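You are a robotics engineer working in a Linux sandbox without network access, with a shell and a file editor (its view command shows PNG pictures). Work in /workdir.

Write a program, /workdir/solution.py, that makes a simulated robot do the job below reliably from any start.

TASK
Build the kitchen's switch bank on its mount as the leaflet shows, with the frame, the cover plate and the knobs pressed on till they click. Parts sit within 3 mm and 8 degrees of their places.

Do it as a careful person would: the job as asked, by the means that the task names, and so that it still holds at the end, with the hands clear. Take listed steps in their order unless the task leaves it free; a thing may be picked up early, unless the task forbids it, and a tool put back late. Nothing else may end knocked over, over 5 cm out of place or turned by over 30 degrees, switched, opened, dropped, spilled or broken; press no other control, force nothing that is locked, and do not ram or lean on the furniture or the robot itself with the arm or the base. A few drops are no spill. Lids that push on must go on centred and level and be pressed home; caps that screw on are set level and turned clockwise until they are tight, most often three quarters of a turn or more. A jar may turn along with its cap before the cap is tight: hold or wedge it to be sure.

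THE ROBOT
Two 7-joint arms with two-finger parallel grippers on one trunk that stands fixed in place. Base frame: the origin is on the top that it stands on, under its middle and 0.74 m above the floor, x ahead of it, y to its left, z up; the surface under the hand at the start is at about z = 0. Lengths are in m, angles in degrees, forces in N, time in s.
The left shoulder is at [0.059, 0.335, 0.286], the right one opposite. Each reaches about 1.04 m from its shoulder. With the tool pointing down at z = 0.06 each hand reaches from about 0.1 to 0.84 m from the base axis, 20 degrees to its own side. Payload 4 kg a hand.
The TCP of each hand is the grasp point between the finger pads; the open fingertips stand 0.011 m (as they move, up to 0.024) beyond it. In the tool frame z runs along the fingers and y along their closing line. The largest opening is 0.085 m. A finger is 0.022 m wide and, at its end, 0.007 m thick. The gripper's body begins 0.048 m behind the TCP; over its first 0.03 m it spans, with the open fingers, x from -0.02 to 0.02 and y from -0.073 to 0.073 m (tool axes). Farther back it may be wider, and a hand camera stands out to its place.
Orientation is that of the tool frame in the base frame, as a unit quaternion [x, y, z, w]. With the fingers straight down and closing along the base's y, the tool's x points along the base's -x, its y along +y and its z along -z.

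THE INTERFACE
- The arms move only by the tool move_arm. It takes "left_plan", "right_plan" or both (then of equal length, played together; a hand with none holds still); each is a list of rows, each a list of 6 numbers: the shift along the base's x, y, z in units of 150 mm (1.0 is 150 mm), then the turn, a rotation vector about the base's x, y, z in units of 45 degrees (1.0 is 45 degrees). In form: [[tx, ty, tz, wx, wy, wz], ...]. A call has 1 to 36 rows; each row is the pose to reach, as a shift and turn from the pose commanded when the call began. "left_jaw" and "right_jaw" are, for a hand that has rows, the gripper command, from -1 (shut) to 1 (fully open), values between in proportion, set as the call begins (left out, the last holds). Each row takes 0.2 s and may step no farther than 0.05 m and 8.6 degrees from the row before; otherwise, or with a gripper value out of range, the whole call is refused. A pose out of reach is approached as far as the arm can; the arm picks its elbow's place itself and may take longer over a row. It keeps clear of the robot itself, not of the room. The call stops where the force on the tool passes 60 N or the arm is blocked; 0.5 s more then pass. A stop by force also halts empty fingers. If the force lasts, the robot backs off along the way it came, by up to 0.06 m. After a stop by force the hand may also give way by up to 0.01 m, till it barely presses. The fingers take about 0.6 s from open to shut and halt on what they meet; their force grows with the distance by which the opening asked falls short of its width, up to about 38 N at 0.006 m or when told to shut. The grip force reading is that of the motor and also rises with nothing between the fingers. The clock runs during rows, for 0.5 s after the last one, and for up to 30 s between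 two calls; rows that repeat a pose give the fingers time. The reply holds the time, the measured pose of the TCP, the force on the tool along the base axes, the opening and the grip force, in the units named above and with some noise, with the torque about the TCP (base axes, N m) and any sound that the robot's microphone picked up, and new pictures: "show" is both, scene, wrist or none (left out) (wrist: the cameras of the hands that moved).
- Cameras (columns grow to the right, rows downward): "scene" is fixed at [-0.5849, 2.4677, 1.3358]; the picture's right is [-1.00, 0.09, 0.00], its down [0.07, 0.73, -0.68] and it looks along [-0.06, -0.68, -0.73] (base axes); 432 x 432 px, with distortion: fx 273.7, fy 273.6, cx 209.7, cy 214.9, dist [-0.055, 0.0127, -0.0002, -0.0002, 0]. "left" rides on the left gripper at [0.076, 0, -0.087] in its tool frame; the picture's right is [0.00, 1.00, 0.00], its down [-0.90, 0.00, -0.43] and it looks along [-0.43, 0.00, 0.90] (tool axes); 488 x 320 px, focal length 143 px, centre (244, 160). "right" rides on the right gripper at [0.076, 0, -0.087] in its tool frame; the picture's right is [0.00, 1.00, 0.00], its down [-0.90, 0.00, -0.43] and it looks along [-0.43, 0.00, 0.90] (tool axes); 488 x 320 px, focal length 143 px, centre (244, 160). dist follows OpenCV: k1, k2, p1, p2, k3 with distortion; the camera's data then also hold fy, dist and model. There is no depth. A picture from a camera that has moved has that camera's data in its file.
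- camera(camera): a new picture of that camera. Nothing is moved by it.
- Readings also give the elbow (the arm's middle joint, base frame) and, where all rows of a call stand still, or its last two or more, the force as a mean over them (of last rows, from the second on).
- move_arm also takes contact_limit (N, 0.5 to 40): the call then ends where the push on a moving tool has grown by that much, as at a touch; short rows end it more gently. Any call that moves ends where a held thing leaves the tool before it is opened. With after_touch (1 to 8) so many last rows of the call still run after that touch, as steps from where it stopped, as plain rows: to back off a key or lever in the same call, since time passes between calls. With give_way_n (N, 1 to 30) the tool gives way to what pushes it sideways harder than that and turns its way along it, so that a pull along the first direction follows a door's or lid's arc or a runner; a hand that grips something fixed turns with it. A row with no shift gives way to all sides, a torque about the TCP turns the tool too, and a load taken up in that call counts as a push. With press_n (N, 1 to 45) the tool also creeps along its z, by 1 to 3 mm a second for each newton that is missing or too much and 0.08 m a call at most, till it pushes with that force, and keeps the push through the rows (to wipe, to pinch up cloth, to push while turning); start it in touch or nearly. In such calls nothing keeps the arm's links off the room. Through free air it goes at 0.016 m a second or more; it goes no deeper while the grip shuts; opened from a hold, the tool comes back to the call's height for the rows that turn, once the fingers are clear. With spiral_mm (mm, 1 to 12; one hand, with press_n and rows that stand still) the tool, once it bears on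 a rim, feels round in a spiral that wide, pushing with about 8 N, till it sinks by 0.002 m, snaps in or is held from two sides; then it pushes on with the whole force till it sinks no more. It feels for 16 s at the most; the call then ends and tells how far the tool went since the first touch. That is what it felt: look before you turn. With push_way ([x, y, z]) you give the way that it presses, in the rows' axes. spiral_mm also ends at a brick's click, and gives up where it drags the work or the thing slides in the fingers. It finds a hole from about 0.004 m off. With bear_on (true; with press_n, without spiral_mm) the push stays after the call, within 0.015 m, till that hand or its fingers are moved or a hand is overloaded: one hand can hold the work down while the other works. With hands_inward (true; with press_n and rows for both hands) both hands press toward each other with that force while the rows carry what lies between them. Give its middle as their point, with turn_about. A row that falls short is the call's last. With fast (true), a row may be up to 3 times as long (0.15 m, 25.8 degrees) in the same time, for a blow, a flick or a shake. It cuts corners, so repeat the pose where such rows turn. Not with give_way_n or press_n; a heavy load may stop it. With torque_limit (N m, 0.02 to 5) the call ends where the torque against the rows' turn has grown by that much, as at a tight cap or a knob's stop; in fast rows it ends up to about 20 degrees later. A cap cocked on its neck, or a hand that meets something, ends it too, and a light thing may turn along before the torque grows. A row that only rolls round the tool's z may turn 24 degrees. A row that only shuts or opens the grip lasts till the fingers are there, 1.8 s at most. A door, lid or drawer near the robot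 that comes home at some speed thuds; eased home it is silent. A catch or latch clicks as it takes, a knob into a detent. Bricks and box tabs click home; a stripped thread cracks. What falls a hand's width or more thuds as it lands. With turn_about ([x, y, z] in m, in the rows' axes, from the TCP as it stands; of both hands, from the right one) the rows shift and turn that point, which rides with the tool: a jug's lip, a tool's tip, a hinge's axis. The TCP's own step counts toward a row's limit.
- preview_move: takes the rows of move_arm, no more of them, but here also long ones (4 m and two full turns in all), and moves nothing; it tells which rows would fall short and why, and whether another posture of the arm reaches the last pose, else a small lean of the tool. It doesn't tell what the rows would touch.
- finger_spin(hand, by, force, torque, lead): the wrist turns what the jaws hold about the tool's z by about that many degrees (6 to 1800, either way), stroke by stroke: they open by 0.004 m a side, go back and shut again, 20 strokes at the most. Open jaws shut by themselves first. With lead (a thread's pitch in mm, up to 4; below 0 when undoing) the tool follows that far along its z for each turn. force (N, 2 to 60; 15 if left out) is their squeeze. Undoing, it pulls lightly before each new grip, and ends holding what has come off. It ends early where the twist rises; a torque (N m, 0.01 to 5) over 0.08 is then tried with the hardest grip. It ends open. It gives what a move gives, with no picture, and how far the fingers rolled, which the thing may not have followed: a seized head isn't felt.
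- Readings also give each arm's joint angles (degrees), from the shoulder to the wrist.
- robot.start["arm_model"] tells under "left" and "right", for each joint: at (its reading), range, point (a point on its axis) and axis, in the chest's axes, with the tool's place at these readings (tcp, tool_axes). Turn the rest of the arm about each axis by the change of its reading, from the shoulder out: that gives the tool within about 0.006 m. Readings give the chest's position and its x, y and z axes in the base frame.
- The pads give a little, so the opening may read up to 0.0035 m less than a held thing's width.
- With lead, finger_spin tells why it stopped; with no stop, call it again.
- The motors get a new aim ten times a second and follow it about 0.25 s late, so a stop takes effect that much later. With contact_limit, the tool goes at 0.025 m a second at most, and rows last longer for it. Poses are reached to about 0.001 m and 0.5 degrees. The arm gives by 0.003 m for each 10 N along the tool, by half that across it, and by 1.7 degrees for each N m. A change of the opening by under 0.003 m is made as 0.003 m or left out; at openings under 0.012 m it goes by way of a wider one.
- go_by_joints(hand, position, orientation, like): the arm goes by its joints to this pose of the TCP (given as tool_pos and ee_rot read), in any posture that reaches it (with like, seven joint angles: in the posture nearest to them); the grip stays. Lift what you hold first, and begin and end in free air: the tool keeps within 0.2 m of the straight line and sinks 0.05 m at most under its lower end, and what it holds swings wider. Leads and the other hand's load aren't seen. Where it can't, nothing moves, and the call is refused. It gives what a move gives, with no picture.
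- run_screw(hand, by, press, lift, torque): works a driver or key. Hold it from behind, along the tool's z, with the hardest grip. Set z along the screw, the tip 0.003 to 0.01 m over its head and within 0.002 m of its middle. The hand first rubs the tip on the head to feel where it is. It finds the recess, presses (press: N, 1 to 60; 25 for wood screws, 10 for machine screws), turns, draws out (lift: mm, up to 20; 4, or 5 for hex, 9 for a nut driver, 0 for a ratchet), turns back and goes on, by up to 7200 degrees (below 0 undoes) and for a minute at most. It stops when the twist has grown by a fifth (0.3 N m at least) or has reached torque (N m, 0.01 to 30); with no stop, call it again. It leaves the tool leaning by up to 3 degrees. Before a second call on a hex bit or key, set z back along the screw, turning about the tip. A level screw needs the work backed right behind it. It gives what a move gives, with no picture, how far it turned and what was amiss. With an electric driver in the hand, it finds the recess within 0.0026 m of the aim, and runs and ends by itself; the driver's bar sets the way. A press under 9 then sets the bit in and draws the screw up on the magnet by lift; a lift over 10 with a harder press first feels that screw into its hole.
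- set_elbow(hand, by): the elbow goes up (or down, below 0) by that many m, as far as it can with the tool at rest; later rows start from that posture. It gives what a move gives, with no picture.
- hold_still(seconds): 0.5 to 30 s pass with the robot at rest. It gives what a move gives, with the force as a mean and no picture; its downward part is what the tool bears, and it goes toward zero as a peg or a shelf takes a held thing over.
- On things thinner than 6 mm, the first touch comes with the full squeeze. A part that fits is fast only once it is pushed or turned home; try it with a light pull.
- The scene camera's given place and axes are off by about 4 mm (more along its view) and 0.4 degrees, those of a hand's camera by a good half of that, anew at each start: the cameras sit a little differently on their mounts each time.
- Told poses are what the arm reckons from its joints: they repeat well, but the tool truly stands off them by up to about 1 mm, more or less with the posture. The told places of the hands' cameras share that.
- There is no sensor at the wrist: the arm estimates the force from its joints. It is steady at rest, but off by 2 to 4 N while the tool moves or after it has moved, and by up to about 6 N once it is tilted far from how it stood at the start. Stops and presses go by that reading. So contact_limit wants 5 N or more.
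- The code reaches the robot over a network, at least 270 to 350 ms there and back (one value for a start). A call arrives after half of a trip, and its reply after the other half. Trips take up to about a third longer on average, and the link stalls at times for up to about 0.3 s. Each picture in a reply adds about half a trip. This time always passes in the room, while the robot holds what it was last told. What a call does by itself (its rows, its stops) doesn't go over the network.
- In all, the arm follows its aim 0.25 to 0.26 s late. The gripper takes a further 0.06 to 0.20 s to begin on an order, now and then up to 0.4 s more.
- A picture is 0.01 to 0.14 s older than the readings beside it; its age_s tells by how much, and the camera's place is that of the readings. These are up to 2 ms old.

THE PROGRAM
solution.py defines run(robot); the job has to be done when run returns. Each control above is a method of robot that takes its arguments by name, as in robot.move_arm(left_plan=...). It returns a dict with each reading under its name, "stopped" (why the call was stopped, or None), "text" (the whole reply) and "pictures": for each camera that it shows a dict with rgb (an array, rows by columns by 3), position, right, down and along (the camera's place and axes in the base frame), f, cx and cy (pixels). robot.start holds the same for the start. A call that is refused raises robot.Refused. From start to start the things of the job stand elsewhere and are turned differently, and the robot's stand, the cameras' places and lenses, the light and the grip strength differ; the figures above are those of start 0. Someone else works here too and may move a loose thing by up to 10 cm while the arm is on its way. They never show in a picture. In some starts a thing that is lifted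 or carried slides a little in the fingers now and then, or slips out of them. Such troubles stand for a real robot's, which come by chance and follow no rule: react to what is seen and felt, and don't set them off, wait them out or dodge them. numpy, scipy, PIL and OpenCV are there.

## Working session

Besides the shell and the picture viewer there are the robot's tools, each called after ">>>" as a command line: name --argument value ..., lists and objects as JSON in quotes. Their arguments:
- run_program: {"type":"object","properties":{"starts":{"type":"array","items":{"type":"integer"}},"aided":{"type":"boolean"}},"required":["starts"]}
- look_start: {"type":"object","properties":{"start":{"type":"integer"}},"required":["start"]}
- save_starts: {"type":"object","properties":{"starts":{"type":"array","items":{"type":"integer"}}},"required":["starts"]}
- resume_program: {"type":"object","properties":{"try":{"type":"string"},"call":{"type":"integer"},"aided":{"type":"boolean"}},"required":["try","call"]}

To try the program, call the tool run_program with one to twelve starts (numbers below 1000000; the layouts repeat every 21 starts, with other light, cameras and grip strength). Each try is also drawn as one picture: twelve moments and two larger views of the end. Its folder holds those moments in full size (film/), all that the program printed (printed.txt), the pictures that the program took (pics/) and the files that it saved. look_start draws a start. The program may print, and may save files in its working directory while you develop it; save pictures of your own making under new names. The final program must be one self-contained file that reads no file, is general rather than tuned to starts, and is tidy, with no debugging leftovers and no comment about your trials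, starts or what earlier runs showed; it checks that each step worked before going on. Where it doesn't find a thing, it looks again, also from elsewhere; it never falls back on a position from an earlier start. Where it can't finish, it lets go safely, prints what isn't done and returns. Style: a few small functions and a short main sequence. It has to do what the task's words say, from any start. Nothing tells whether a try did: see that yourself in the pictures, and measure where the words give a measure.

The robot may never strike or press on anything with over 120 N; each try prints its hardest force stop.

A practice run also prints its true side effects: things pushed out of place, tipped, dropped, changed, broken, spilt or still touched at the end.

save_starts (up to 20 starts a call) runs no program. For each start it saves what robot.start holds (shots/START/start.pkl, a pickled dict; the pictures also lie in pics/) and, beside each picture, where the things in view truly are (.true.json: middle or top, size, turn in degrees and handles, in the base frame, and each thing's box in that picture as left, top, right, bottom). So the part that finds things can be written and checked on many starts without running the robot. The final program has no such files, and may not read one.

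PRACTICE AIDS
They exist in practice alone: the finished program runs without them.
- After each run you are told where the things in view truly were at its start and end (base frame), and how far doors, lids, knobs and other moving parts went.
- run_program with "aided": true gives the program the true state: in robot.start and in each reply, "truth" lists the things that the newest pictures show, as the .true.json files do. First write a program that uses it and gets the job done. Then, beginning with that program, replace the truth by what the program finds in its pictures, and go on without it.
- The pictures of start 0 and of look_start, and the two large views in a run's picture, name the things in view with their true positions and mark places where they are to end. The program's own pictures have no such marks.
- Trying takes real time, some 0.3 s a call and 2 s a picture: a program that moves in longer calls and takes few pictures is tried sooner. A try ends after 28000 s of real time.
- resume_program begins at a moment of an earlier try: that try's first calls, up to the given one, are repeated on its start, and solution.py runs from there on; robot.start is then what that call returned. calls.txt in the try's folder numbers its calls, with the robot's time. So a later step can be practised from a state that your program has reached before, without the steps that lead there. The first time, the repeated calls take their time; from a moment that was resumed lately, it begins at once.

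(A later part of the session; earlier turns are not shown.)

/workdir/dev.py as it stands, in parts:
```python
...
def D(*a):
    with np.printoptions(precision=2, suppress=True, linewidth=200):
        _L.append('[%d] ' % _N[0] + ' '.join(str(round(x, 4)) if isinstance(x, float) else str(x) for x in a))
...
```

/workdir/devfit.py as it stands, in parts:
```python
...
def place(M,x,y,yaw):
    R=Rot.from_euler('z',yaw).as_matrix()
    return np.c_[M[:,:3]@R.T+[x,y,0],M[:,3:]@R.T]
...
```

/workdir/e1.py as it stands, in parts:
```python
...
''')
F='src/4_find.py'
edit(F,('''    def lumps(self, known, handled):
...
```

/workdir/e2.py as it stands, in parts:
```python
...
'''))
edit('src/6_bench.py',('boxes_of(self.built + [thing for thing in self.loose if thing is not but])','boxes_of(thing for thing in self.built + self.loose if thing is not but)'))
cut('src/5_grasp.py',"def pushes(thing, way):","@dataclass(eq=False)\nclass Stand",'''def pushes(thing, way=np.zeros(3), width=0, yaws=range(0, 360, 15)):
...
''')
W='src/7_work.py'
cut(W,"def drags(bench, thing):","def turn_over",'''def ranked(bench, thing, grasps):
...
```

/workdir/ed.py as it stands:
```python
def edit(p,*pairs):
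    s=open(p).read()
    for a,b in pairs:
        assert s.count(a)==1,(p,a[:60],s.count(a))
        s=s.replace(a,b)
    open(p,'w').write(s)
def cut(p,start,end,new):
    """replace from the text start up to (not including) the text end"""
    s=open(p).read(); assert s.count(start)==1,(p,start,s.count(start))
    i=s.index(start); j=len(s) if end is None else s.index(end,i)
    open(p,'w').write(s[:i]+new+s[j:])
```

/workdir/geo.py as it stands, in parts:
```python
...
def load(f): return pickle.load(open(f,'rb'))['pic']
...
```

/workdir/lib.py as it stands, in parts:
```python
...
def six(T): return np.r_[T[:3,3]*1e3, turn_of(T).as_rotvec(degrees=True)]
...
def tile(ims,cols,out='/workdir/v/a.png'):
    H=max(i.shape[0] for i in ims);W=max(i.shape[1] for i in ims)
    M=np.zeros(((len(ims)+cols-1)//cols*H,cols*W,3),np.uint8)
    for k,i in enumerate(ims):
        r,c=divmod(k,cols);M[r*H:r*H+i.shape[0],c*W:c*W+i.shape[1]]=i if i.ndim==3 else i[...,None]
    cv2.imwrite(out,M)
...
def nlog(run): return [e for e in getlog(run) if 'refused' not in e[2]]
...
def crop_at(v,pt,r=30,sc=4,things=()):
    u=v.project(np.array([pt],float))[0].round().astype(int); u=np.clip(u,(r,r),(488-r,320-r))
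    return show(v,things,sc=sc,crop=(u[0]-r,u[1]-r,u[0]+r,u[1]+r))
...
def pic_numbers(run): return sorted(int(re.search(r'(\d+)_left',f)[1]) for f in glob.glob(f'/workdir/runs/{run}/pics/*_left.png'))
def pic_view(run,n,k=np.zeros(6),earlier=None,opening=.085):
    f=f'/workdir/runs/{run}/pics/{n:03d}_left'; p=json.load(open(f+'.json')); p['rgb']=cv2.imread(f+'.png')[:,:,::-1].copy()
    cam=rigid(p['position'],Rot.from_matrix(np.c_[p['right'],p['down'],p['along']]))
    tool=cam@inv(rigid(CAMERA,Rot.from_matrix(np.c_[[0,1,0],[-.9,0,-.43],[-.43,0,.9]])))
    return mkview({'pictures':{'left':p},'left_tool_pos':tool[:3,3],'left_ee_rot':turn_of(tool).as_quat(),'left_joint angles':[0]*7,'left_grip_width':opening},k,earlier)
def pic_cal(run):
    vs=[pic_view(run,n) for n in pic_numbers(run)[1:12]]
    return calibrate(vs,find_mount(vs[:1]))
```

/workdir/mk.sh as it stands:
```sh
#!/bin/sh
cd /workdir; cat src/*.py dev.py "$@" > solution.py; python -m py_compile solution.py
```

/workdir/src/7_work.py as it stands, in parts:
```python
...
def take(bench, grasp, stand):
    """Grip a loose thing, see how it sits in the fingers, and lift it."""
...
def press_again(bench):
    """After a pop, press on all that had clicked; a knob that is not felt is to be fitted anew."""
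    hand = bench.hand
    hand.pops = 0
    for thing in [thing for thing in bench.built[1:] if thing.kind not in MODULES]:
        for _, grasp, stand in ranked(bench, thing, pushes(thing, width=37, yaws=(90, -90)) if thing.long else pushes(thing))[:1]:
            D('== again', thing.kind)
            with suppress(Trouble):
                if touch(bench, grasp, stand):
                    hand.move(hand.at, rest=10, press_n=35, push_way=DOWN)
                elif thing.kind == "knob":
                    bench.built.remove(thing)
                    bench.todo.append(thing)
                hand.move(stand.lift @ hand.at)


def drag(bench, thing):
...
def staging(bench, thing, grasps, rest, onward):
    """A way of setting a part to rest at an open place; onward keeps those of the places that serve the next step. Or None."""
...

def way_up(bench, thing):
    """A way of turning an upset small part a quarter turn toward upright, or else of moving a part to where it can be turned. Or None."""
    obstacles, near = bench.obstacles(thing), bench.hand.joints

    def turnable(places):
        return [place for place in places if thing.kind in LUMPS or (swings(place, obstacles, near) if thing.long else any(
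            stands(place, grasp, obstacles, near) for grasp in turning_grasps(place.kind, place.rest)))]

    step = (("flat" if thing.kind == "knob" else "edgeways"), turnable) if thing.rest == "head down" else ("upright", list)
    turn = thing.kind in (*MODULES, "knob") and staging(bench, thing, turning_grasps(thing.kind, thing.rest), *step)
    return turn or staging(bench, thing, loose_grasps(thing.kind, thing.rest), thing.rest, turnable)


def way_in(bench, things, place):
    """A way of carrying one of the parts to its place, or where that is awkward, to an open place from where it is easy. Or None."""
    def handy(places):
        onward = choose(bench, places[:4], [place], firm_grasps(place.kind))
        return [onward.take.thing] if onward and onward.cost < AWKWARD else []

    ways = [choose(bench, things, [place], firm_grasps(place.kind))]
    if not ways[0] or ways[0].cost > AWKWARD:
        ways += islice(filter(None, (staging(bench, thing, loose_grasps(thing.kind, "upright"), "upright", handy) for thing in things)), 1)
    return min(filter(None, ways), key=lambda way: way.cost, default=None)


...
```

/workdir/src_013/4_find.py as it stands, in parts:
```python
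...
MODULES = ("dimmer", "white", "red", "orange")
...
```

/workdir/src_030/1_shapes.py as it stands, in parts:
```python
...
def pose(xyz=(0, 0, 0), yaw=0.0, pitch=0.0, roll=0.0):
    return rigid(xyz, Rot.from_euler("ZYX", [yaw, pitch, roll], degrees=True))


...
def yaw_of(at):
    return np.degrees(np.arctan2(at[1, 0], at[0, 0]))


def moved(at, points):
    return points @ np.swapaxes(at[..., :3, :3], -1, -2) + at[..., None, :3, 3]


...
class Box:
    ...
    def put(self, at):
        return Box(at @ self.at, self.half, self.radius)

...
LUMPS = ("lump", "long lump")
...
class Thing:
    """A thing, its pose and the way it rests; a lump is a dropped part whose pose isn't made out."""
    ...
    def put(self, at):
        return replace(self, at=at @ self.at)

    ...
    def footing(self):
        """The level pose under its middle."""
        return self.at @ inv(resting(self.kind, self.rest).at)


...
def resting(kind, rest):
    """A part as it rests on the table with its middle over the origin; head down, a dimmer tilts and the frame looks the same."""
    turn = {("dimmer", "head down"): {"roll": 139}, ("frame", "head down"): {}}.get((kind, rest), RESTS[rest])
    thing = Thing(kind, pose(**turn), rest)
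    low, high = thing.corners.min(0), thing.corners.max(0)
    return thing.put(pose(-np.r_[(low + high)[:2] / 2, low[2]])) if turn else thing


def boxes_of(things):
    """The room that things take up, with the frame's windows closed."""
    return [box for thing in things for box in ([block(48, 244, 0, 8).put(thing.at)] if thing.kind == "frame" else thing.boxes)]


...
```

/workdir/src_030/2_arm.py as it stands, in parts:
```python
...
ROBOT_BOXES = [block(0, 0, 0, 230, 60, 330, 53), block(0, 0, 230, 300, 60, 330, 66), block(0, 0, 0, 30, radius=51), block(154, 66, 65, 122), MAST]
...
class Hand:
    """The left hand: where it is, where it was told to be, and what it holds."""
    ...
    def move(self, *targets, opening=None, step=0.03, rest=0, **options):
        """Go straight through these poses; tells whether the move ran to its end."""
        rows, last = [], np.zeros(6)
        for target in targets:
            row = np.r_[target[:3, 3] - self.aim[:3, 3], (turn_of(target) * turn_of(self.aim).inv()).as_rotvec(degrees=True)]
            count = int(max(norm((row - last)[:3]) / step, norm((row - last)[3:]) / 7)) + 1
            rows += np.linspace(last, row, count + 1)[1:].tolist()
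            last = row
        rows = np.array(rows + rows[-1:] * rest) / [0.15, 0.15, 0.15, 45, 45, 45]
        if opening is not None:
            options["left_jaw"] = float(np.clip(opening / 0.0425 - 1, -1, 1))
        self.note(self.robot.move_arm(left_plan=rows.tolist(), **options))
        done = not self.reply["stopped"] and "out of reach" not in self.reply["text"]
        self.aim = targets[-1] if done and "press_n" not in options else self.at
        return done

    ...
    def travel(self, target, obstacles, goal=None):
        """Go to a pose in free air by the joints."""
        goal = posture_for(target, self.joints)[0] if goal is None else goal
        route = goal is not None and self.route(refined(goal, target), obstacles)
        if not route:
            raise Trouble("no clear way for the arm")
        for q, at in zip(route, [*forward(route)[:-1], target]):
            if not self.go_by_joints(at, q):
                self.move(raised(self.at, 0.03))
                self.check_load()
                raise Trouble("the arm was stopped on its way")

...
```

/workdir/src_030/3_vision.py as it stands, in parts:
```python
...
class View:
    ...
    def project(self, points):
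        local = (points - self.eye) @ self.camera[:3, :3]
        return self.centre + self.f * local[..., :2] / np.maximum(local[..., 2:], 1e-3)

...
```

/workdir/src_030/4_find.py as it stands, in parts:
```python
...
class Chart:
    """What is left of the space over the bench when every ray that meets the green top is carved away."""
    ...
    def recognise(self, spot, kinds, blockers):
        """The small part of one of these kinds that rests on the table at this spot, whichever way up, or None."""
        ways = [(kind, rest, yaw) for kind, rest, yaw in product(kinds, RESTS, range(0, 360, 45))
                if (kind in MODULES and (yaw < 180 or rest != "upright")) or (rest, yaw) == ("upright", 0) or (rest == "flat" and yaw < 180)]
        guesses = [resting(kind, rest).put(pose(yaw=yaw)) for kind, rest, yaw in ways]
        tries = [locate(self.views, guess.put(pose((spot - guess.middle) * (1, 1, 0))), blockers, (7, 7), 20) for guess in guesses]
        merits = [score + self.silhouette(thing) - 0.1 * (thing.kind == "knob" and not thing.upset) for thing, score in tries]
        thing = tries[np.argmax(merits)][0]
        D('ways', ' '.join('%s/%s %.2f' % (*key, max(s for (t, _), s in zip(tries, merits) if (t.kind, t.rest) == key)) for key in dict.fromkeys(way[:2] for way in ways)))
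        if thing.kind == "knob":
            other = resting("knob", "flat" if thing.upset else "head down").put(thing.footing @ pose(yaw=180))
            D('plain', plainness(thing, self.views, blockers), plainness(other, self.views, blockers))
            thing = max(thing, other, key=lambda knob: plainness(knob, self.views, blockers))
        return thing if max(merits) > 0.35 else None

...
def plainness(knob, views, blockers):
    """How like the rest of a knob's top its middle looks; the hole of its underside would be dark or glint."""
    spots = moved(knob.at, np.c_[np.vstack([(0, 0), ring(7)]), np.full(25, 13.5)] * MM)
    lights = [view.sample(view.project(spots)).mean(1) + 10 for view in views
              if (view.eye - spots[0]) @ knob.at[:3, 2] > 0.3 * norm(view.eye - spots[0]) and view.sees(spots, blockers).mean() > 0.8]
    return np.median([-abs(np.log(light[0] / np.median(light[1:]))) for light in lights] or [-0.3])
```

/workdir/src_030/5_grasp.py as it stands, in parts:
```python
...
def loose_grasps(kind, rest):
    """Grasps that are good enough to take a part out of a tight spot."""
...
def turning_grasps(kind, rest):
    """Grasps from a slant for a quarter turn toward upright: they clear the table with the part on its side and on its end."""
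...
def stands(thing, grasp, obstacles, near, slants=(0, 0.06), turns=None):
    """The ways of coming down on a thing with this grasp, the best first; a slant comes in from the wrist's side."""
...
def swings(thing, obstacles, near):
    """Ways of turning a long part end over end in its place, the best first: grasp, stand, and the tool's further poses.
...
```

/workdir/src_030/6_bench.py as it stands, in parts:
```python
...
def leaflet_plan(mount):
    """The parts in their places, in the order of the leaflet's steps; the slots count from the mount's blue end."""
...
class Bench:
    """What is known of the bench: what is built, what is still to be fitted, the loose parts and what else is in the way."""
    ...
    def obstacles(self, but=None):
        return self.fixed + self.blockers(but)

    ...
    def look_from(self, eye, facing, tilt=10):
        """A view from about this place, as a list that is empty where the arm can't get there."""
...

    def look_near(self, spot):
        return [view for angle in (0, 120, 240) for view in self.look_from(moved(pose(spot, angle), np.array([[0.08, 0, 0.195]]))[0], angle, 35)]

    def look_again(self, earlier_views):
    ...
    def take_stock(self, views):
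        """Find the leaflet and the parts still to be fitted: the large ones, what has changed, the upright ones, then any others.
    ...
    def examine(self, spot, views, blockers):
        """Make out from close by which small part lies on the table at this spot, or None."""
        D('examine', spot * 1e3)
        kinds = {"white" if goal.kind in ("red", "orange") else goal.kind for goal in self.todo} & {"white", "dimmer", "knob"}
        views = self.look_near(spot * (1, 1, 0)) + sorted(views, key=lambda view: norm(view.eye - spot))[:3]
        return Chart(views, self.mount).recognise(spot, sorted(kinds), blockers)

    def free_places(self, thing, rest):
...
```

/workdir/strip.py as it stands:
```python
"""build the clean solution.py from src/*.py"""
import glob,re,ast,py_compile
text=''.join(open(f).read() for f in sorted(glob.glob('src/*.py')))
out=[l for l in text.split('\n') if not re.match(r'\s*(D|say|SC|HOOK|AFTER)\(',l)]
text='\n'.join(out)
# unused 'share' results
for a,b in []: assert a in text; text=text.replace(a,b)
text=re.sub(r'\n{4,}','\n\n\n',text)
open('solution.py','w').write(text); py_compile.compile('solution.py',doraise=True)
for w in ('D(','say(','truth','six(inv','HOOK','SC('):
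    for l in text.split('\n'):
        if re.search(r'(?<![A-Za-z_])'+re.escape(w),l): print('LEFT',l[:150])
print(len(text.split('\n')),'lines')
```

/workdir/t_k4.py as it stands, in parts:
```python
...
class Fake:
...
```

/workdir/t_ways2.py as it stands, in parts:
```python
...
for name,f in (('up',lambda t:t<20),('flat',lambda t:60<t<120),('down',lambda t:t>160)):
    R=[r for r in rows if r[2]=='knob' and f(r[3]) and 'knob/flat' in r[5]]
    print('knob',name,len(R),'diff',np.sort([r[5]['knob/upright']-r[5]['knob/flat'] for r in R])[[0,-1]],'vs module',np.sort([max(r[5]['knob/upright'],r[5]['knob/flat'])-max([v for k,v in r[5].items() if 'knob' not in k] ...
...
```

```bash
cd /workdir && cat > t_74.py <<'E'
from lib import *
import lib,json
run='031_start74'
k,M=pic_cal(run); ns=pic_numbers(run)
plan=leaflet_plan(M); blockers=boxes_of([Thing('mount',M)]+plan[:10])+ROBOT_BOXES
out=[];ims=[]
for a in [508,586,646,733,788,846,931,991,1044,1120,1190,1276,1334,1387,1461,1520,1591,1646,1723,1782]:
    i=ns.index(a); near=[pic_view(run,n,k) for n in ns[i:i+3]]
    spot=near[0].eye+(-0.08,0,0); spot[2]=0.01
    rest=sorted([pic_view(run,n,k) for n in ns[i-12:i-2]],key=lambda v:norm(v.eye-spot))[:3]
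    L=[]; lib.D=lambda *a:L.append(a)
    ch=Chart(near+rest,M); t=ch.recognise(spot,['knob'],blockers)
    print(a,t and t.rest,t and six(t.footing)[[0,1,5]],L[0][1].replace('knob/',''),np.array(L[1][1:]))
    out.append((a,t,near+rest))
pickle.dump([(a,t.rest,t.at) for a,t,_ in out],open('k74.pk','wb'))
for a,t,V in out[1:]:
    if t.rest=='flat' and len(ims)<30:
        for v in V[:3]:
            im=crop_at(v,t.middle,r=14,sc=8); u=v.project(np.array([t.middle,moved(t.at,np.array([[0,0,.0135]]))[0]])); c=((u[1]-u[0].round()+14.5)*8).astype(int)
            cv2.circle(im,tuple(map(int,c)),3,(0,0,255),-1); cv2.putText(im,str(a),(3,14),0,.5,(0,255,255),1); ims.append(im)
tile(ims,6)
E
OMP_NUM_THREADS=1 python t_74.py
```

```text
508 head down [235.15 134.01 180.  ] upright 0.79 flat 0.52 [-0.5 -0.3]
586 flat [298.57  92.52   1.09] upright 0.27 flat 0.44 [-0.08 -0.3 ]
646 head down [298.23  97.99 180.  ] upright 0.75 flat 0.51 [-0.68 -0.3 ]
733 flat [ 297.97   99.16 -132.58] upright 0.28 flat 0.47 [-0.09 -0.01]
788 flat [ 303.7    93.32 -129.98] upright 0.30 flat 0.48 [-0.41 -0.02]
846 flat [ 298.45   97.77 -135.2 ] upright 0.26 flat 0.49 [-0.35 -0.04]
931 flat [ 297.8    98.43 -135.34] upright 0.21 flat 0.47 [-0.13 -0.04]
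991 flat [297.94  97.86  -0.55] upright 0.22 flat 0.43 [-0.23 -0.3 ]
1044 flat [299.18  99.85   1.65] upright 0.30 flat 0.45 [-0.17 -0.3 ]
1120 head down [298.25  98.07 180.  ] upright 0.78 flat 0.52 [-0.85 -0.3 ]
1190 flat [ 298.38  100.39 -133.81] upright 0.27 flat 0.45 [-0.11 -0.03]
1276 flat [293.1   98.08 -93.04] upright 0.27 flat 0.47 [-0.3  -0.09]
1334 flat [298.    97.44 138.41] upright 0.27 flat 0.46 [-0.02 -0.22]
1387 flat [305.5  102.14 122.15] upright 0.25 flat 0.42 [-0.05 -0.3 ]
1461 flat [298.3   96.98   0.07] upright 0.28 flat 0.46 [-0.22 -0.3 ]
1520 head down [297.8   98.46 180.  ] upright 0.74 flat 0.51 [-0.67 -0.3 ]
1591 flat [ 297.49   99.01 -132.58] upright 0.24 flat 0.50 [-0.16 -0.01]
1646 flat [ 307.49   91.02 -124.6 ] upright 0.25 flat 0.49 [-0.27 -0.02]
1723 flat [297.28  98.45 -48.28] upright 0.31 flat 0.41 [-0.43 -0.3 ]
1782 upright [298.4  97.9   0. ] upright 0.66 flat 0.48 [-0.  -0.3]
```

View /workdir/v/a.png

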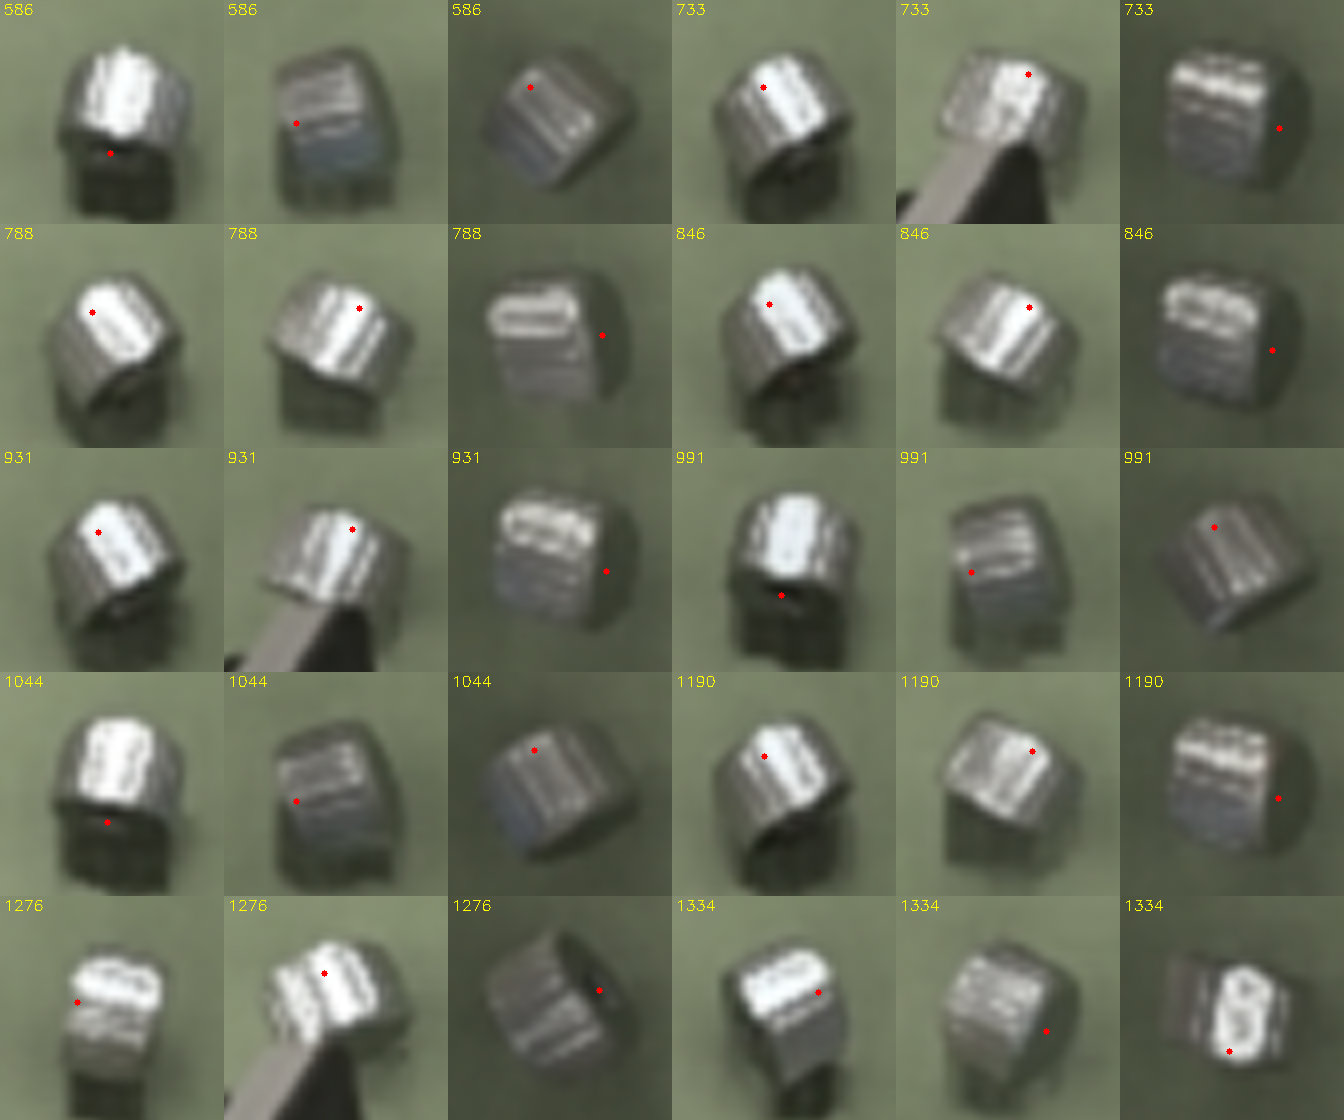

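```bash
cd /workdir && cat > t_74b.py <<'E'
from lib import *
import lib,json
from t_k4 import Fake
run='031_start74'
k,M=pic_cal(run); ns=pic_numbers(run)
r0=nlog('032_start74')[560][2]
hand=Hand(Fake(r0)); hand.camera_error=k; hand.opening=.085
B=Bench(hand); B.mount=M; plan=leaflet_plan(M); B.built=[Thing('mount',M)]+plan[:11]; B.todo=plan[11:]
i=ns.index(722); d=lib.D; lib.D=lambda *a:None
B.take_stock([pic_view(run,n,k) for n in ns[i-17:i]]); lib.D=d
print([(t.kind,six(t.at)[:2]) for t in B.loose])
B.loose=[t for t in B.loose if norm(t.at[:2,3]-(.298,.098))>.03]
for a,rest,at in pickle.load(open('k74.pk','rb'))[:8]:
    th=Thing('knob',at,rest); B.loose.append(th); print(a,rest,six(th.footing)[[0,1,5]])
    c=way_up(B,th); B.loose.remove(th)
    if c:
        print('   cost',round(c.cost,1),'take lean',round(np.degrees(np.arcsin(c.take.tool[2,0]))),'yaw',round(yaw_of(c.take.tool)),'tool in knob',six(c.grasp.tool)[:3], 'leave',c.leave.thing.rest,six(c.leave.thing.footing)[[0,1,5]]); B.tried.append(c.take.tool)
E
OMP_NUM_THREADS=1 python t_74b.py;  awk '{print $1,$2,$4}' runs/031_start74/calls.txt | sed -n '500,530p;718,745p;765,790p' | tr '\n' ';' | sed 's/go_by_joints/J/g;s/move_arm/M/g'
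```

```text
[('knob', array([118.36, 149.15])), ('knob', array([271.22, 468.41]))]
508 head down [235.15 134.01 180.  ]
stage flat [ 297.36   97.08    0.     -0.     -0.   -135.  ] lean 63.000000000000014
   cost 17.7 take lean -30 yaw -60 tool in knob [-12.38   0.   -14.24] leave flat [ 297.36   97.08 -135.  ]
586 flat [298.57  92.52   1.09]
stage upright [297.36  97.08   0.    -0.    -0.   -90.  ] lean 48.00000000000001
   cost 14.0 take lean -39 yaw 1 tool in knob [16.12  0.   25.63] leave upright [297.36  97.08 -90.  ]
646 head down [298.23  97.99 180.  ]
stage flat [ 297.36   97.08    0.     -0.     -0.   -135.  ] lean 63.000000000000014
   cost 17.6 take lean -30 yaw -75 tool in knob [-12.38   0.   -14.24] leave flat [ 297.36   97.08 -135.  ]
733 flat [ 297.97   99.16 -132.58]
stage flat [297.36  97.08   0.     0.    -0.   -90.  ] lean 3.021009734335311
   cost 3.7 take lean 3 yaw 138 tool in knob [-19.1    4.67   7.75] leave flat [297.36  97.08 -90.  ]
788 flat [ 303.7    93.32 -129.98]
stage flat [ 297.36   97.08    0.     -0.     -0.   -135.  ] lean -2.9789807425591235
   cost 4.1 take lean -3 yaw -41 tool in knob [-18.65  -3.23   7.73] leave flat [ 297.36   97.08 -135.  ]
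846 flat [ 298.45   97.77 -135.2 ]
stage flat [297.36  97.08   0.     0.    -0.   -90.  ] lean 12.000000000000009
   cost 5.5 take lean 12 yaw 45 tool in knob [-21.85   0.    10.9 ] leave flat [297.36  97.08 -90.  ]
931 flat [ 297.8    98.43 -135.34]
stage flat [297.36  97.08   0.     0.    -0.   180.  ] lean 12.00000000000001
   cost 4.2 take lean 12 yaw -135 tool in knob [-22.17   0.     4.91] leave flat [297.36  97.08 180.  ]
991 flat [297.94  97.86  -0.55]
stage upright [297.36  97.08   0.     0.     0.     0.  ] lean 48.00000000000001
   cost 24.0 take lean -39 yaw -1 tool in knob [16.12  0.   25.63] leave upright [297.36  97.08   0.  ]
500 1386.4 J;501 1387.4 M;502 1391.0 J;503 1392.0 M;504 1395.0 J;505 1396.0 M;506 1398.4 J;507 1399.4 M;508 1406.4 J;509 1413.4 J;510 1414.4 M;511 1418.6 J;512 1419.5 M;513 1431.3 J;514 1436.2 J;515 1437.1 M;516 1439.8 J;517 1446.8 J;518 1453.9 J;519 1455.5 J;520 1456.5 M;521 1460.6 J;522 1467.9 J;523 1475.3 J;524 1476.9 J;525 1477.9 M;526 1481.7 J;527 1482.7 M;528 1485.3 J;529 1489.1 J;530 1493.0 J;718 2121.3 J;719 2122.9 J;720 2123.8 M;721 2127.7 J;722 2128.7 M;723 2131.1 J;724 2135.0 J;725 2139.0 J;726 2141.6 J;727 2142.6 M;728 2174.9 M;729 2176.7 J;730 2180.2 J;731 2183.4 M;732 2185.4 M;733 2186.6 M;734 2189.1 M;735 2190.5 J;736 2193.8 M;737 2194.8 M;738 2196.6 M;739 2197.8 M;740 2199.8 M;741 2206.9 J;742 2207.8 M;743 2210.0 J;744 2210.9 M;745 2213.6 J;765 2288.0 J;766 2288.9 M;767 2291.6 J;768 2298.6 J;769 2305.7 J;770 2307.3 J;771 2308.3 M;772 2312.3 J;773 2319.7 J;774 2327.1 J;775 2328.7 J;776 2329.7 M;777 2333.5 J;778 2334.5 M;779 2337.7 J;780 2342.2 J;781 2346.8 J;782 2348.2 J;783 2349.2 M;784 2357.6 M;785 2363.9 J;786 2369.0 J;787 2370.6 J;788 2371.6 M;789 2375.0 M;790 2376.9 M;
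```

```bash
cd /workdir && for d in runs/02[6-9]* runs/030*; do [ -f $d/dev.txt ] && grep -B1 "plain" $d/dev.txt | grep -E "ways|plain" | awk '/ways/{w=$0; sub(/.*knob\/upright/,"",w)} /plain/{printf "%s | %.2f %.2f\n", w, $3, $4}' | sed 's/knob\/flat//; s/white.*|/|/' ; done | awk '{ if ($2>$1-0.1) f=f sprintf("(%s %s) ",$(NF-1),$NF); else u=u sprintf("(%s %s) ",$(NF-1),$NF)} END{print "flat",f; print "upright",u}' | fold -w 200 | head -30
```

```text
flat (1.02 1.01) (1.00 1.00) (0.75 1.00) (1.01 1.00) (0.75 1.02) (1.01 0.75) (1.00 0.75) (1.01 1.01) (1.00 0.75) (1.00 0.75) (0.99 1.01) (1.00 0.75) (1.13 0.97) (1.18 0.97) (1.15 0.98) (1.10 0.97) (1.
21 1.00) (1.00 0.75) (1.16 0.75) (0.75 1.00) (1.12 1.02) (1.14 0.98) (0.81 0.91) (1.10 0.94) (1.18 0.96) (0.97 1.22) (0.89 0.85) (1.00 0.75) (0.83 0.75) (0.99 0.99) (0.95 1.16) (0.96 0.98) (1.21 1.15)
 (1.15 0.75) (1.26 1.08) (0.55 0.75) (1.00 1.01) (0.75 0.75) (0.75 0.99) (1.00 1.04) (0.75 0.75) (0.75 0.75) (0.75 0.75) (1.00 1.01) (1.01 0.75) (0.75 0.75) (0.75 0.75) (0.75 0.75) (0.75 0.75) (1.01 0
.99) (1.00 1.03) (0.99 1.01) (0.99 1.03) (1.00 0.90) (1.07 1.02) (0.97 1.39) (1.00 0.98) (0.75 0.75) (1.05 1.57) (0.99 1.04) (0.75 1.09) (0.99 1.02) (1.01 0.94) (1.00 0.96) (0.96 1.60) (0.75 0.75) (1.
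04 1.62) (1.03 1.03) (0.95 0.70) (0.99 0.75) (1.01 0.97) (1.01 1.03) (0.96 1.60) (1.02 0.99) (1.01 1.09) (0.75 0.75) (1.02 0.98) (0.75 0.75) (0.98 1.02) (1.05 0.75) (1.04 1.01) (0.97 0.75) (1.00 0.99)
 (0.75 0.75) (1.01 0.87) (1.00 1.02) (0.75 0.75) (0.98 0.97) (1.09 1.57) (1.03 1.02) (1.03 0.75) (0.75 0.75) (0.99 1.02) (1.00 0.75) (1.19 0.75) (0.65 0.93) (0.97 1.16) (1.08 0.75) (1.28 0.75) (1.32 0
.75) (0.95 0.75) (-0.46 -0.01) (-0.42 -0.04) (-0.06 -0.00) (-0.13 -0.00) (-0.55 -0.11) (-0.02 -0.14) (-0.10 -0.02) (-0.01 -0.01) (-0.24 -0.06) (-0.07 -0.03) (-0.48 -0.08) (-0.30 -0.13) (-0.32 -0.30) (
-0.30 -0.02) (-0.30 -0.30) (-0.30 -0.07) (-0.30 -0.30) (-0.30 -0.30) (-0.11 -0.30) (-0.30 -0.03) (-0.30 -0.04) (-0.01 -0.30) (-0.30 -0.03) (-0.30 -0.30) (-0.01 -0.01) (-0.00 -0.30) (-0.30 -0.30) (-0.3
0 -0.30) (-0.30 -0.30) (-0.30 -0.30) (-0.30 -0.30) (-0.30 -0.30) (-0.30 -0.30) (-0.01 -0.30) (-0.30 -0.30) (-0.30 -0.30) (-0.01 -0.30) (-0.03 -0.03) (-0.35 -0.14) (-0.00 -0.03) (-0.03 -0.08) (-0.01 -0
.30) (-0.10 -0.30) (-0.14 -0.30) (-0.13 -0.30) (-0.25 -0.30) (-0.30 -0.30) (-0.18 -0.04) 
upright (0.62 0.75) (0.54 0.75) (0.67 0.75) (0.61 0.75) (0.65 0.75) (1.00 0.75) (1.00 0.75) (1.00 0.75) (1.01 0.75) (1.00 0.75) (0.99 0.75) (1.01 0.75) (1.00 0.75) (-0.01 -0.30) (-0.84 -0.30) (-0.01 -
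0.30) (-0.01 -0.30) (-0.01 -0.30) (-0.01 -0.30) (-0.84 -0.30) (-0.97 -0.30) (-0.95 -0.30) (-0.01 -0.30) (-0.03 -0.30) (-0.01 -0.30) (-0.00 -0.30) (-0.47 -0.30) (-0.01 -0.30) (-0.00 -0.30) (-0.73 -0.30
) (-0.00 -0.30) (-0.80 -0.30) (-0.54 -0.30) (-0.91 -0.30) (-0.01 -0.30) 
```

```bash
cd /workdir && cat > t_74c.py <<'E'
exec(open('t_74b.py').read().split('for a,rest,at')[0])
import time
G=turning_grasps('knob','flat'); obs=B.obstacles()
for spot in [(.297,.097),(.33,.2),(.36,.42)]:
  print(spot)
  for rest in ('flat','upright'):
    for yaw in range(0,360,45):
        th=resting('knob',rest).put(pose((*spot,0),yaw))
        print('  ',rest,yaw,[round(s[0].cost) if (s:=stands(th,g,obs,hand.joints,[0],[0] )) else '-' for g in G],[round(s[0].cost) if (s:=stands(th,g,obs,hand.joints)) else '-' for g in G])
E
OMP_NUM_THREADS=1 python t_74c.py | head -60
```

```text
[('knob', array([118.36, 149.15])), ('knob', array([271.22, 468.41]))]
(0.297, 0.097)
   flat 0 [8, '-', '-', '-', '-', '-'] [8, '-', '-', 7, 6, 6]
   flat 45 [7, 9, '-', '-', '-', '-'] [7, 9, '-', 7, 6, 6]
   flat 90 ['-', '-', '-', '-', '-', '-'] ['-', 24, '-', '-', '-', 7]
   flat 135 ['-', '-', '-', '-', '-', '-'] ['-', '-', '-', '-', '-', '-']
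   flat 180 ['-', '-', '-', '-', '-', '-'] ['-', '-', '-', '-', '-', 7]
   flat 225 ['-', '-', '-', '-', '-', '-'] ['-', '-', '-', '-', '-', 6]
   flat 270 ['-', '-', '-', '-', '-', '-'] ['-', '-', '-', '-', '-', '-']
   flat 315 [13, 22, '-', '-', '-', '-'] [13, 22, '-', 7, 6, 6]
   upright 0 ['-', '-', 8, 8, '-', '-'] [7, 7, 6, 8, 9, '-']
   upright 45 ['-', '-', 7, 8, 9, '-'] [7, 7, 6, 8, 9, '-']
   upright 90 ['-', '-', '-', '-', '-', '-'] [7, 7, 6, 8, 9, '-']
   upright 135 [7, 7, 6, '-', '-', '-'] [7, 7, 6, 8, 9, '-']
   upright 180 [7, 7, 7, '-', '-', '-'] [7, 7, 6, 8, 9, '-']
   upright 225 [7, 7, 7, '-', '-', '-'] [7, 7, 6, 8, 9, '-']
   upright 270 ['-', '-', 8, '-', '-', '-'] [7, 7, 6, 8, 9, '-']
   upright 315 ['-', '-', '-', 14, '-', '-'] [7, 7, 6, 8, 9, '-']
(0.33, 0.2)
   flat 0 [9, '-', '-', '-', '-', '-'] [9, '-', '-', 7, 6, 6]
   flat 45 [7, 9, '-', '-', '-', '-'] [7, 9, '-', 7, 6, 6]
   flat 90 [11, 10, '-', '-', '-', '-'] [11, 10, '-', 7, 7, 7]
   flat 135 ['-', '-', '-', '-', '-', '-'] ['-', '-', '-', '-', '-', '-']
   flat 180 ['-', '-', '-', '-', '-', '-'] ['-', '-', '-', '-', '-', '-']
   flat 225 [10, '-', '-', '-', '-', '-'] [10, '-', '-', 7, 7, 7]
   flat 270 [9, 10, '-', '-', '-', '-'] [9, 10, '-', 7, 6, 5]
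   flat 315 [10, 14, '-', '-', '-', '-'] [10, 14, '-', 7, 6, 5]
   upright 0 ['-', '-', '-', '-', '-', '-'] [7, 7, 6, 8, 9, '-']
   upright 45 [7, 8, 8, 8, '-', '-'] [7, 7, 6, 8, 9, '-']
   upright 90 [7, 7, 6, 11, 10, '-'] [7, 7, 6, 8, 9, '-']
   upright 135 [7, 7, 6, '-', '-', '-'] [7, 7, 6, 8, 9, '-']
   upright 180 [7, 7, 7, '-', '-', '-'] [7, 7, 6, 8, 9, '-']
   upright 225 [7, 7, 7, 10, '-', '-'] [7, 7, 6, 8, 9, '-']
   upright 270 [7, 7, 8, 9, 11, '-'] [7, 7, 6, 8, 9, '-']
   upright 315 ['-', '-', '-', 10, 15, '-'] [7, 7, 6, 8, 9, '-']
(0.36, 0.42)
   flat 0 ['-', '-', '-', '-', '-', '-'] ['-', '-', '-', '-', 6, 6]
   flat 45 [9, '-', '-', '-', '-', '-'] [9, '-', '-', 7, 6, 6]
   flat 90 [8, 9, '-', '-', '-', '-'] [8, 9, '-', 7, 6, 6]
   flat 135 [12, 12, '-', '-', '-', '-'] [12, 12, '-', 7, 7, 7]
   flat 180 ['-', '-', '-', '-', '-', '-'] ['-', '-', '-', '-', '-', '-']
   flat 225 ['-', '-', '-', '-', '-', '-'] ['-', '-', '-', '-', '-', '-']
   flat 270 [9, 11, '-', '-', '-', '-'] [9, 11, '-', 7, 7, 8]
   flat 315 [9, '-', '-', '-', '-', '-'] [9, '-', '-', 7, 6, 5]
   upright 0 ['-', '-', '-', '-', '-', '-'] [7, 7, 6, 8, 9, '-']
   upright 45 ['-', '-', '-', 9, '-', '-'] [7, 7, 6, 8, 9, '-']
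   upright 90 [7, 7, 9, 8, 10, '-'] [7, 7, 6, 8, 9, '-']
   upright 135 [7, 7, 6, 12, 12, '-'] [7, 7, 6, 8, 9, '-']
   upright 180 ['-', 7, 6, '-', '-', '-'] [7, 7, 6, 8, 9, '-']
   upright 225 [7, 7, 7, '-', '-', '-'] [7, 7, 6, 8, 9, '-']
   upright 270 [7, 7, 7, 9, 10, '-'] [7, 7, 6, 8, 9, '-']
   upright 315 [8, 8, 8, 9, '-', '-'] [7, 7, 6, 8, 9, '-']
```

```bash
cd /workdir && python - <<'E'
from ed import edit,cut
cut('src/7_work.py','def way_up(bench, thing):','def way_in(','''def next_rest(thing):
    """How an upset small part rests after a quarter turn toward upright."""
    return "upright" if thing.rest != "head down" else "flat" if thing.kind == "knob" else "edgeways"


def way_up(bench, thing):
    """A way of turning an upset small part a quarter turn toward upright, or else of moving a part to where it can be turned. Or None."""
    obstacles, near = bench.obstacles(thing), bench.hand.joints

    def effort(places, grasp):
        return min((stand.cost for place in places for stand in stands(place, grasp, obstacles, near)), default=np.inf)

    def turnable(places):
        if thing.kind in LUMPS or not places[0].upset:
            return places
        if thing.long:
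            return [place for place in places if swings(place, obstacles, near)]
        turned = [resting(place.kind, next_rest(place)).put(place.footing) for place in places]
        leaving = {grasp: effort(turned, grasp) for grasp in turning_grasps(thing.kind, places[0].rest)}
        costs = [min(effort([place], grasp) + cost for grasp, cost in leaving.items()) for place in places]
        return [place for place, cost in zip(places, costs) if cost < min(costs) + 5]

    turn = thing.kind in (*MODULES, "knob") and staging(bench, thing, turning_grasps(thing.kind, thing.rest), next_rest(thing), turnable)
    return turn or staging(bench, thing, loose_grasps(thing.kind, thing.rest), thing.rest, turnable)


''')
edit('src/4_find.py',('''        thing = tries[np.argmax(merits)][0]
''',''),('''        if thing.kind == "knob":
            other = resting("knob", "flat" if thing.upset else "head down").put(thing.footing @ pose(yaw=180))
            D('plain', plainness(thing, self.views, blockers), plainness(other, self.views, blockers))
            thing = max(thing, other, key=lambda knob: plainness(knob, self.views, blockers))
        return thing if max(merits) > 0.35 else None
''','''        return tries[np.argmax(merits)][0] if max(merits) > 0.35 else None
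'''),('''    return np.median([-abs(np.log(light[0] / np.median(light[1:]))) for light in lights] or [-0.3])''',
'''    return np.median([-abs(np.log(light[0] / np.median(light[1:]))) for light in lights] or [-0.3 if knob.rest == "head down" else -0.08])'''))
edit('src/6_bench.py',('''    def look_near(self, spot):
        return [view for angle in (0, 120, 240) for view in self.look_from(moved(pose(spot, angle), np.array([[0.08, 0, 0.195]]))[0], angle, 35)]
''','''    def look_near(self, spot, angles=(0, 120, 240), away=0.08):
        return [view for angle in angles for view in self.look_from(moved(pose(spot, angle), np.array([[away, 0, 0.195]]))[0], angle, 35)]
'''),('''        return Chart(views, self.mount).recognise(spot, sorted(kinds), blockers)
''','''        part = Chart(views, self.mount).recognise(spot, sorted(kinds), blockers)
        return self.right_way_round(part, views, blockers) if part and part.kind == "knob" else part

    def right_way_round(self, knob, views, blockers):
        """Tell a knob's top from its underside; one that lies on its side is looked at from both ends."""
        other = resting("knob", "flat" if knob.upset else "head down").put(knob.footing @ pose(yaw=180))
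        if knob.upset:
            views = views + self.look_near(knob.footing[:3, 3], (yaw_of(knob.footing), yaw_of(other.footing)), 0.17)
        D('plain', plainness(knob, views, blockers), plainness(other, views, blockers), six(knob.footing))
        return max(knob, other, key=lambda way: plainness(way, views, blockers))
'''))
E
OMP_NUM_THREADS=1 python t_74b.py; OMP_NUM_THREADS=1 timeout 500 python t_chain.py 1 029_start57 029_start60 2>&1 | head -20
```

```text
[('knob', array([118.36, 149.15])), ('knob', array([271.22, 468.41]))]
508 head down [235.15 134.01 180.  ]
stage flat [225.36  73.08   0.     0.    -0.   180.  ] lean 63.000000000000014
   cost 17.7 take lean -30 yaw -60 tool in knob [-12.38   0.   -14.24] leave flat [225.36  73.08 180.  ]
586 flat [298.57  92.52   1.09]
stage upright [297.36  97.08   0.    -0.    -0.   -90.  ] lean 48.00000000000001
   cost 14.0 take lean -39 yaw 1 tool in knob [16.12  0.   25.63] leave upright [297.36  97.08 -90.  ]
646 head down [298.23  97.99 180.  ]
stage flat [ 345.36  145.08    0.     -0.     -0.   -135.  ] lean 50.999999999999986
   cost 17.5 take lean -42 yaw -30 tool in knob [-15.13   0.   -13.12] leave flat [ 345.36  145.08 -135.  ]
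733 flat [ 297.97   99.16 -132.58]
stage flat [297.36  97.08   0.    -0.    -0.   -45.  ] lean 3.021009734335311
   cost 4.2 take lean 3 yaw 138 tool in knob [-19.1    4.67   7.75] leave flat [297.36  97.08 -45.  ]
788 flat [ 303.7    93.32 -129.98]
stage flat [297.36  97.08   0.    -0.    -0.   -45.  ] lean -5.9553386814391445
   cost 4.7 take lean -6 yaw -42 tool in knob [-19.26  -6.09   7.76] leave flat [297.36  97.08 -45.  ]
846 flat [ 298.45   97.77 -135.2 ]
stage flat [297.36  97.08   0.     0.    -0.     0.  ] lean 17.999999999999996
   cost 5.9 take lean 18 yaw 45 tool in knob [-22.25   0.    12.03] leave flat [297.36  97.08   0.  ]
931 flat [ 297.8    98.43 -135.34]
stage flat [297.36  97.08   0.    -0.    -0.   -45.  ] lean 12.00000000000001
   cost 6.8 take lean 12 yaw -135 tool in knob [-22.17   0.     4.91] leave flat [297.36  97.08 -45.  ]
991 flat [297.94  97.86  -0.55]
stage upright [297.36  97.08   0.     0.     0.     0.  ] lean 48.00000000000001
   cost 24.0 take lean -39 yaw -1 tool in knob [16.12  0.   25.63] leave upright [297.36  97.08   0.  ]
57 6 white edgeways [185. 665.] edge(12) upri(4) SEAT(7) 12
57 6 white flat [148. 768.] upri(4) SEAT(5) 1
57 4 dimmer edgeways [ 94. 678.] upri(5) SEAT(6) 1
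57 6 white flat [168. 678.] flat(5) upri(4) SEAT(7) 30
57 3 dimmer edgeways [114. 555.] upri(12) SEAT(6) 0
57 3 dimmer flat [ 90. 732.] upri(19) SEAT(6) 0
60 12 knob head down [138. 178.] flat(18) upri(15) SEAT(7) 12
60 3 dimmer edgeways [131. 477.] edge(23) upri(6) upri(4) SEAT(14) 26
60 13 knob head down [ 46. 134.] flat(18) upri(14) SEAT(8) 26
60 13 knob head down [129. 154.] flat(18) upri(14) SEAT(8) 39
60 6 white head down [127. 303.] NONE 2
60 6 white flat [ 75. 420.] upri(6) SEAT(9) 1
```

```bash
cd /workdir && (OMP_NUM_THREADS=1 timeout 560 python t_chain.py 2 028_start43 028_start45 028_start47 028_start48 028_start50 028_start51 028_start52 > o1.txt 2>&1 & OMP_NUM_THREADS=1 timeout 560 python t_chain.py 3 028_start53 028_start54 028_start55 029_start56 029_start58 029_start59 029_start61 > o2.txt 2>&1; wait); cat o1.txt o2.txt | wc -l; cat o1.txt o2.txt | grep -vE "\] (upri\([0-9]+\) SEAT|(flat|edge)\([0-9]+\) upri\([0-9]+\) SEAT)" | cut -c1-150
```

```text
56
43 2 dimmer head down [326. 564.] head(5) edge(6) upri(4) SEAT(7) 43
50 2 dimmer head down [360. 686.] head(5) edge(8) upri(8) SEAT(6) 46
53 4 dimmer edgeways [ 83. 406.] edge(33) upri(5) upri(5) SEAT(11) 28
58 13 knob flat [186. 380.] NONE 12
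58 2 dimmer head down [231. 618.] head(8) edge(7) upri(6) SEAT(6) 31
```

```bash
cd /workdir; ./mk.sh exp_knob.py
```

```text
(no output)
```

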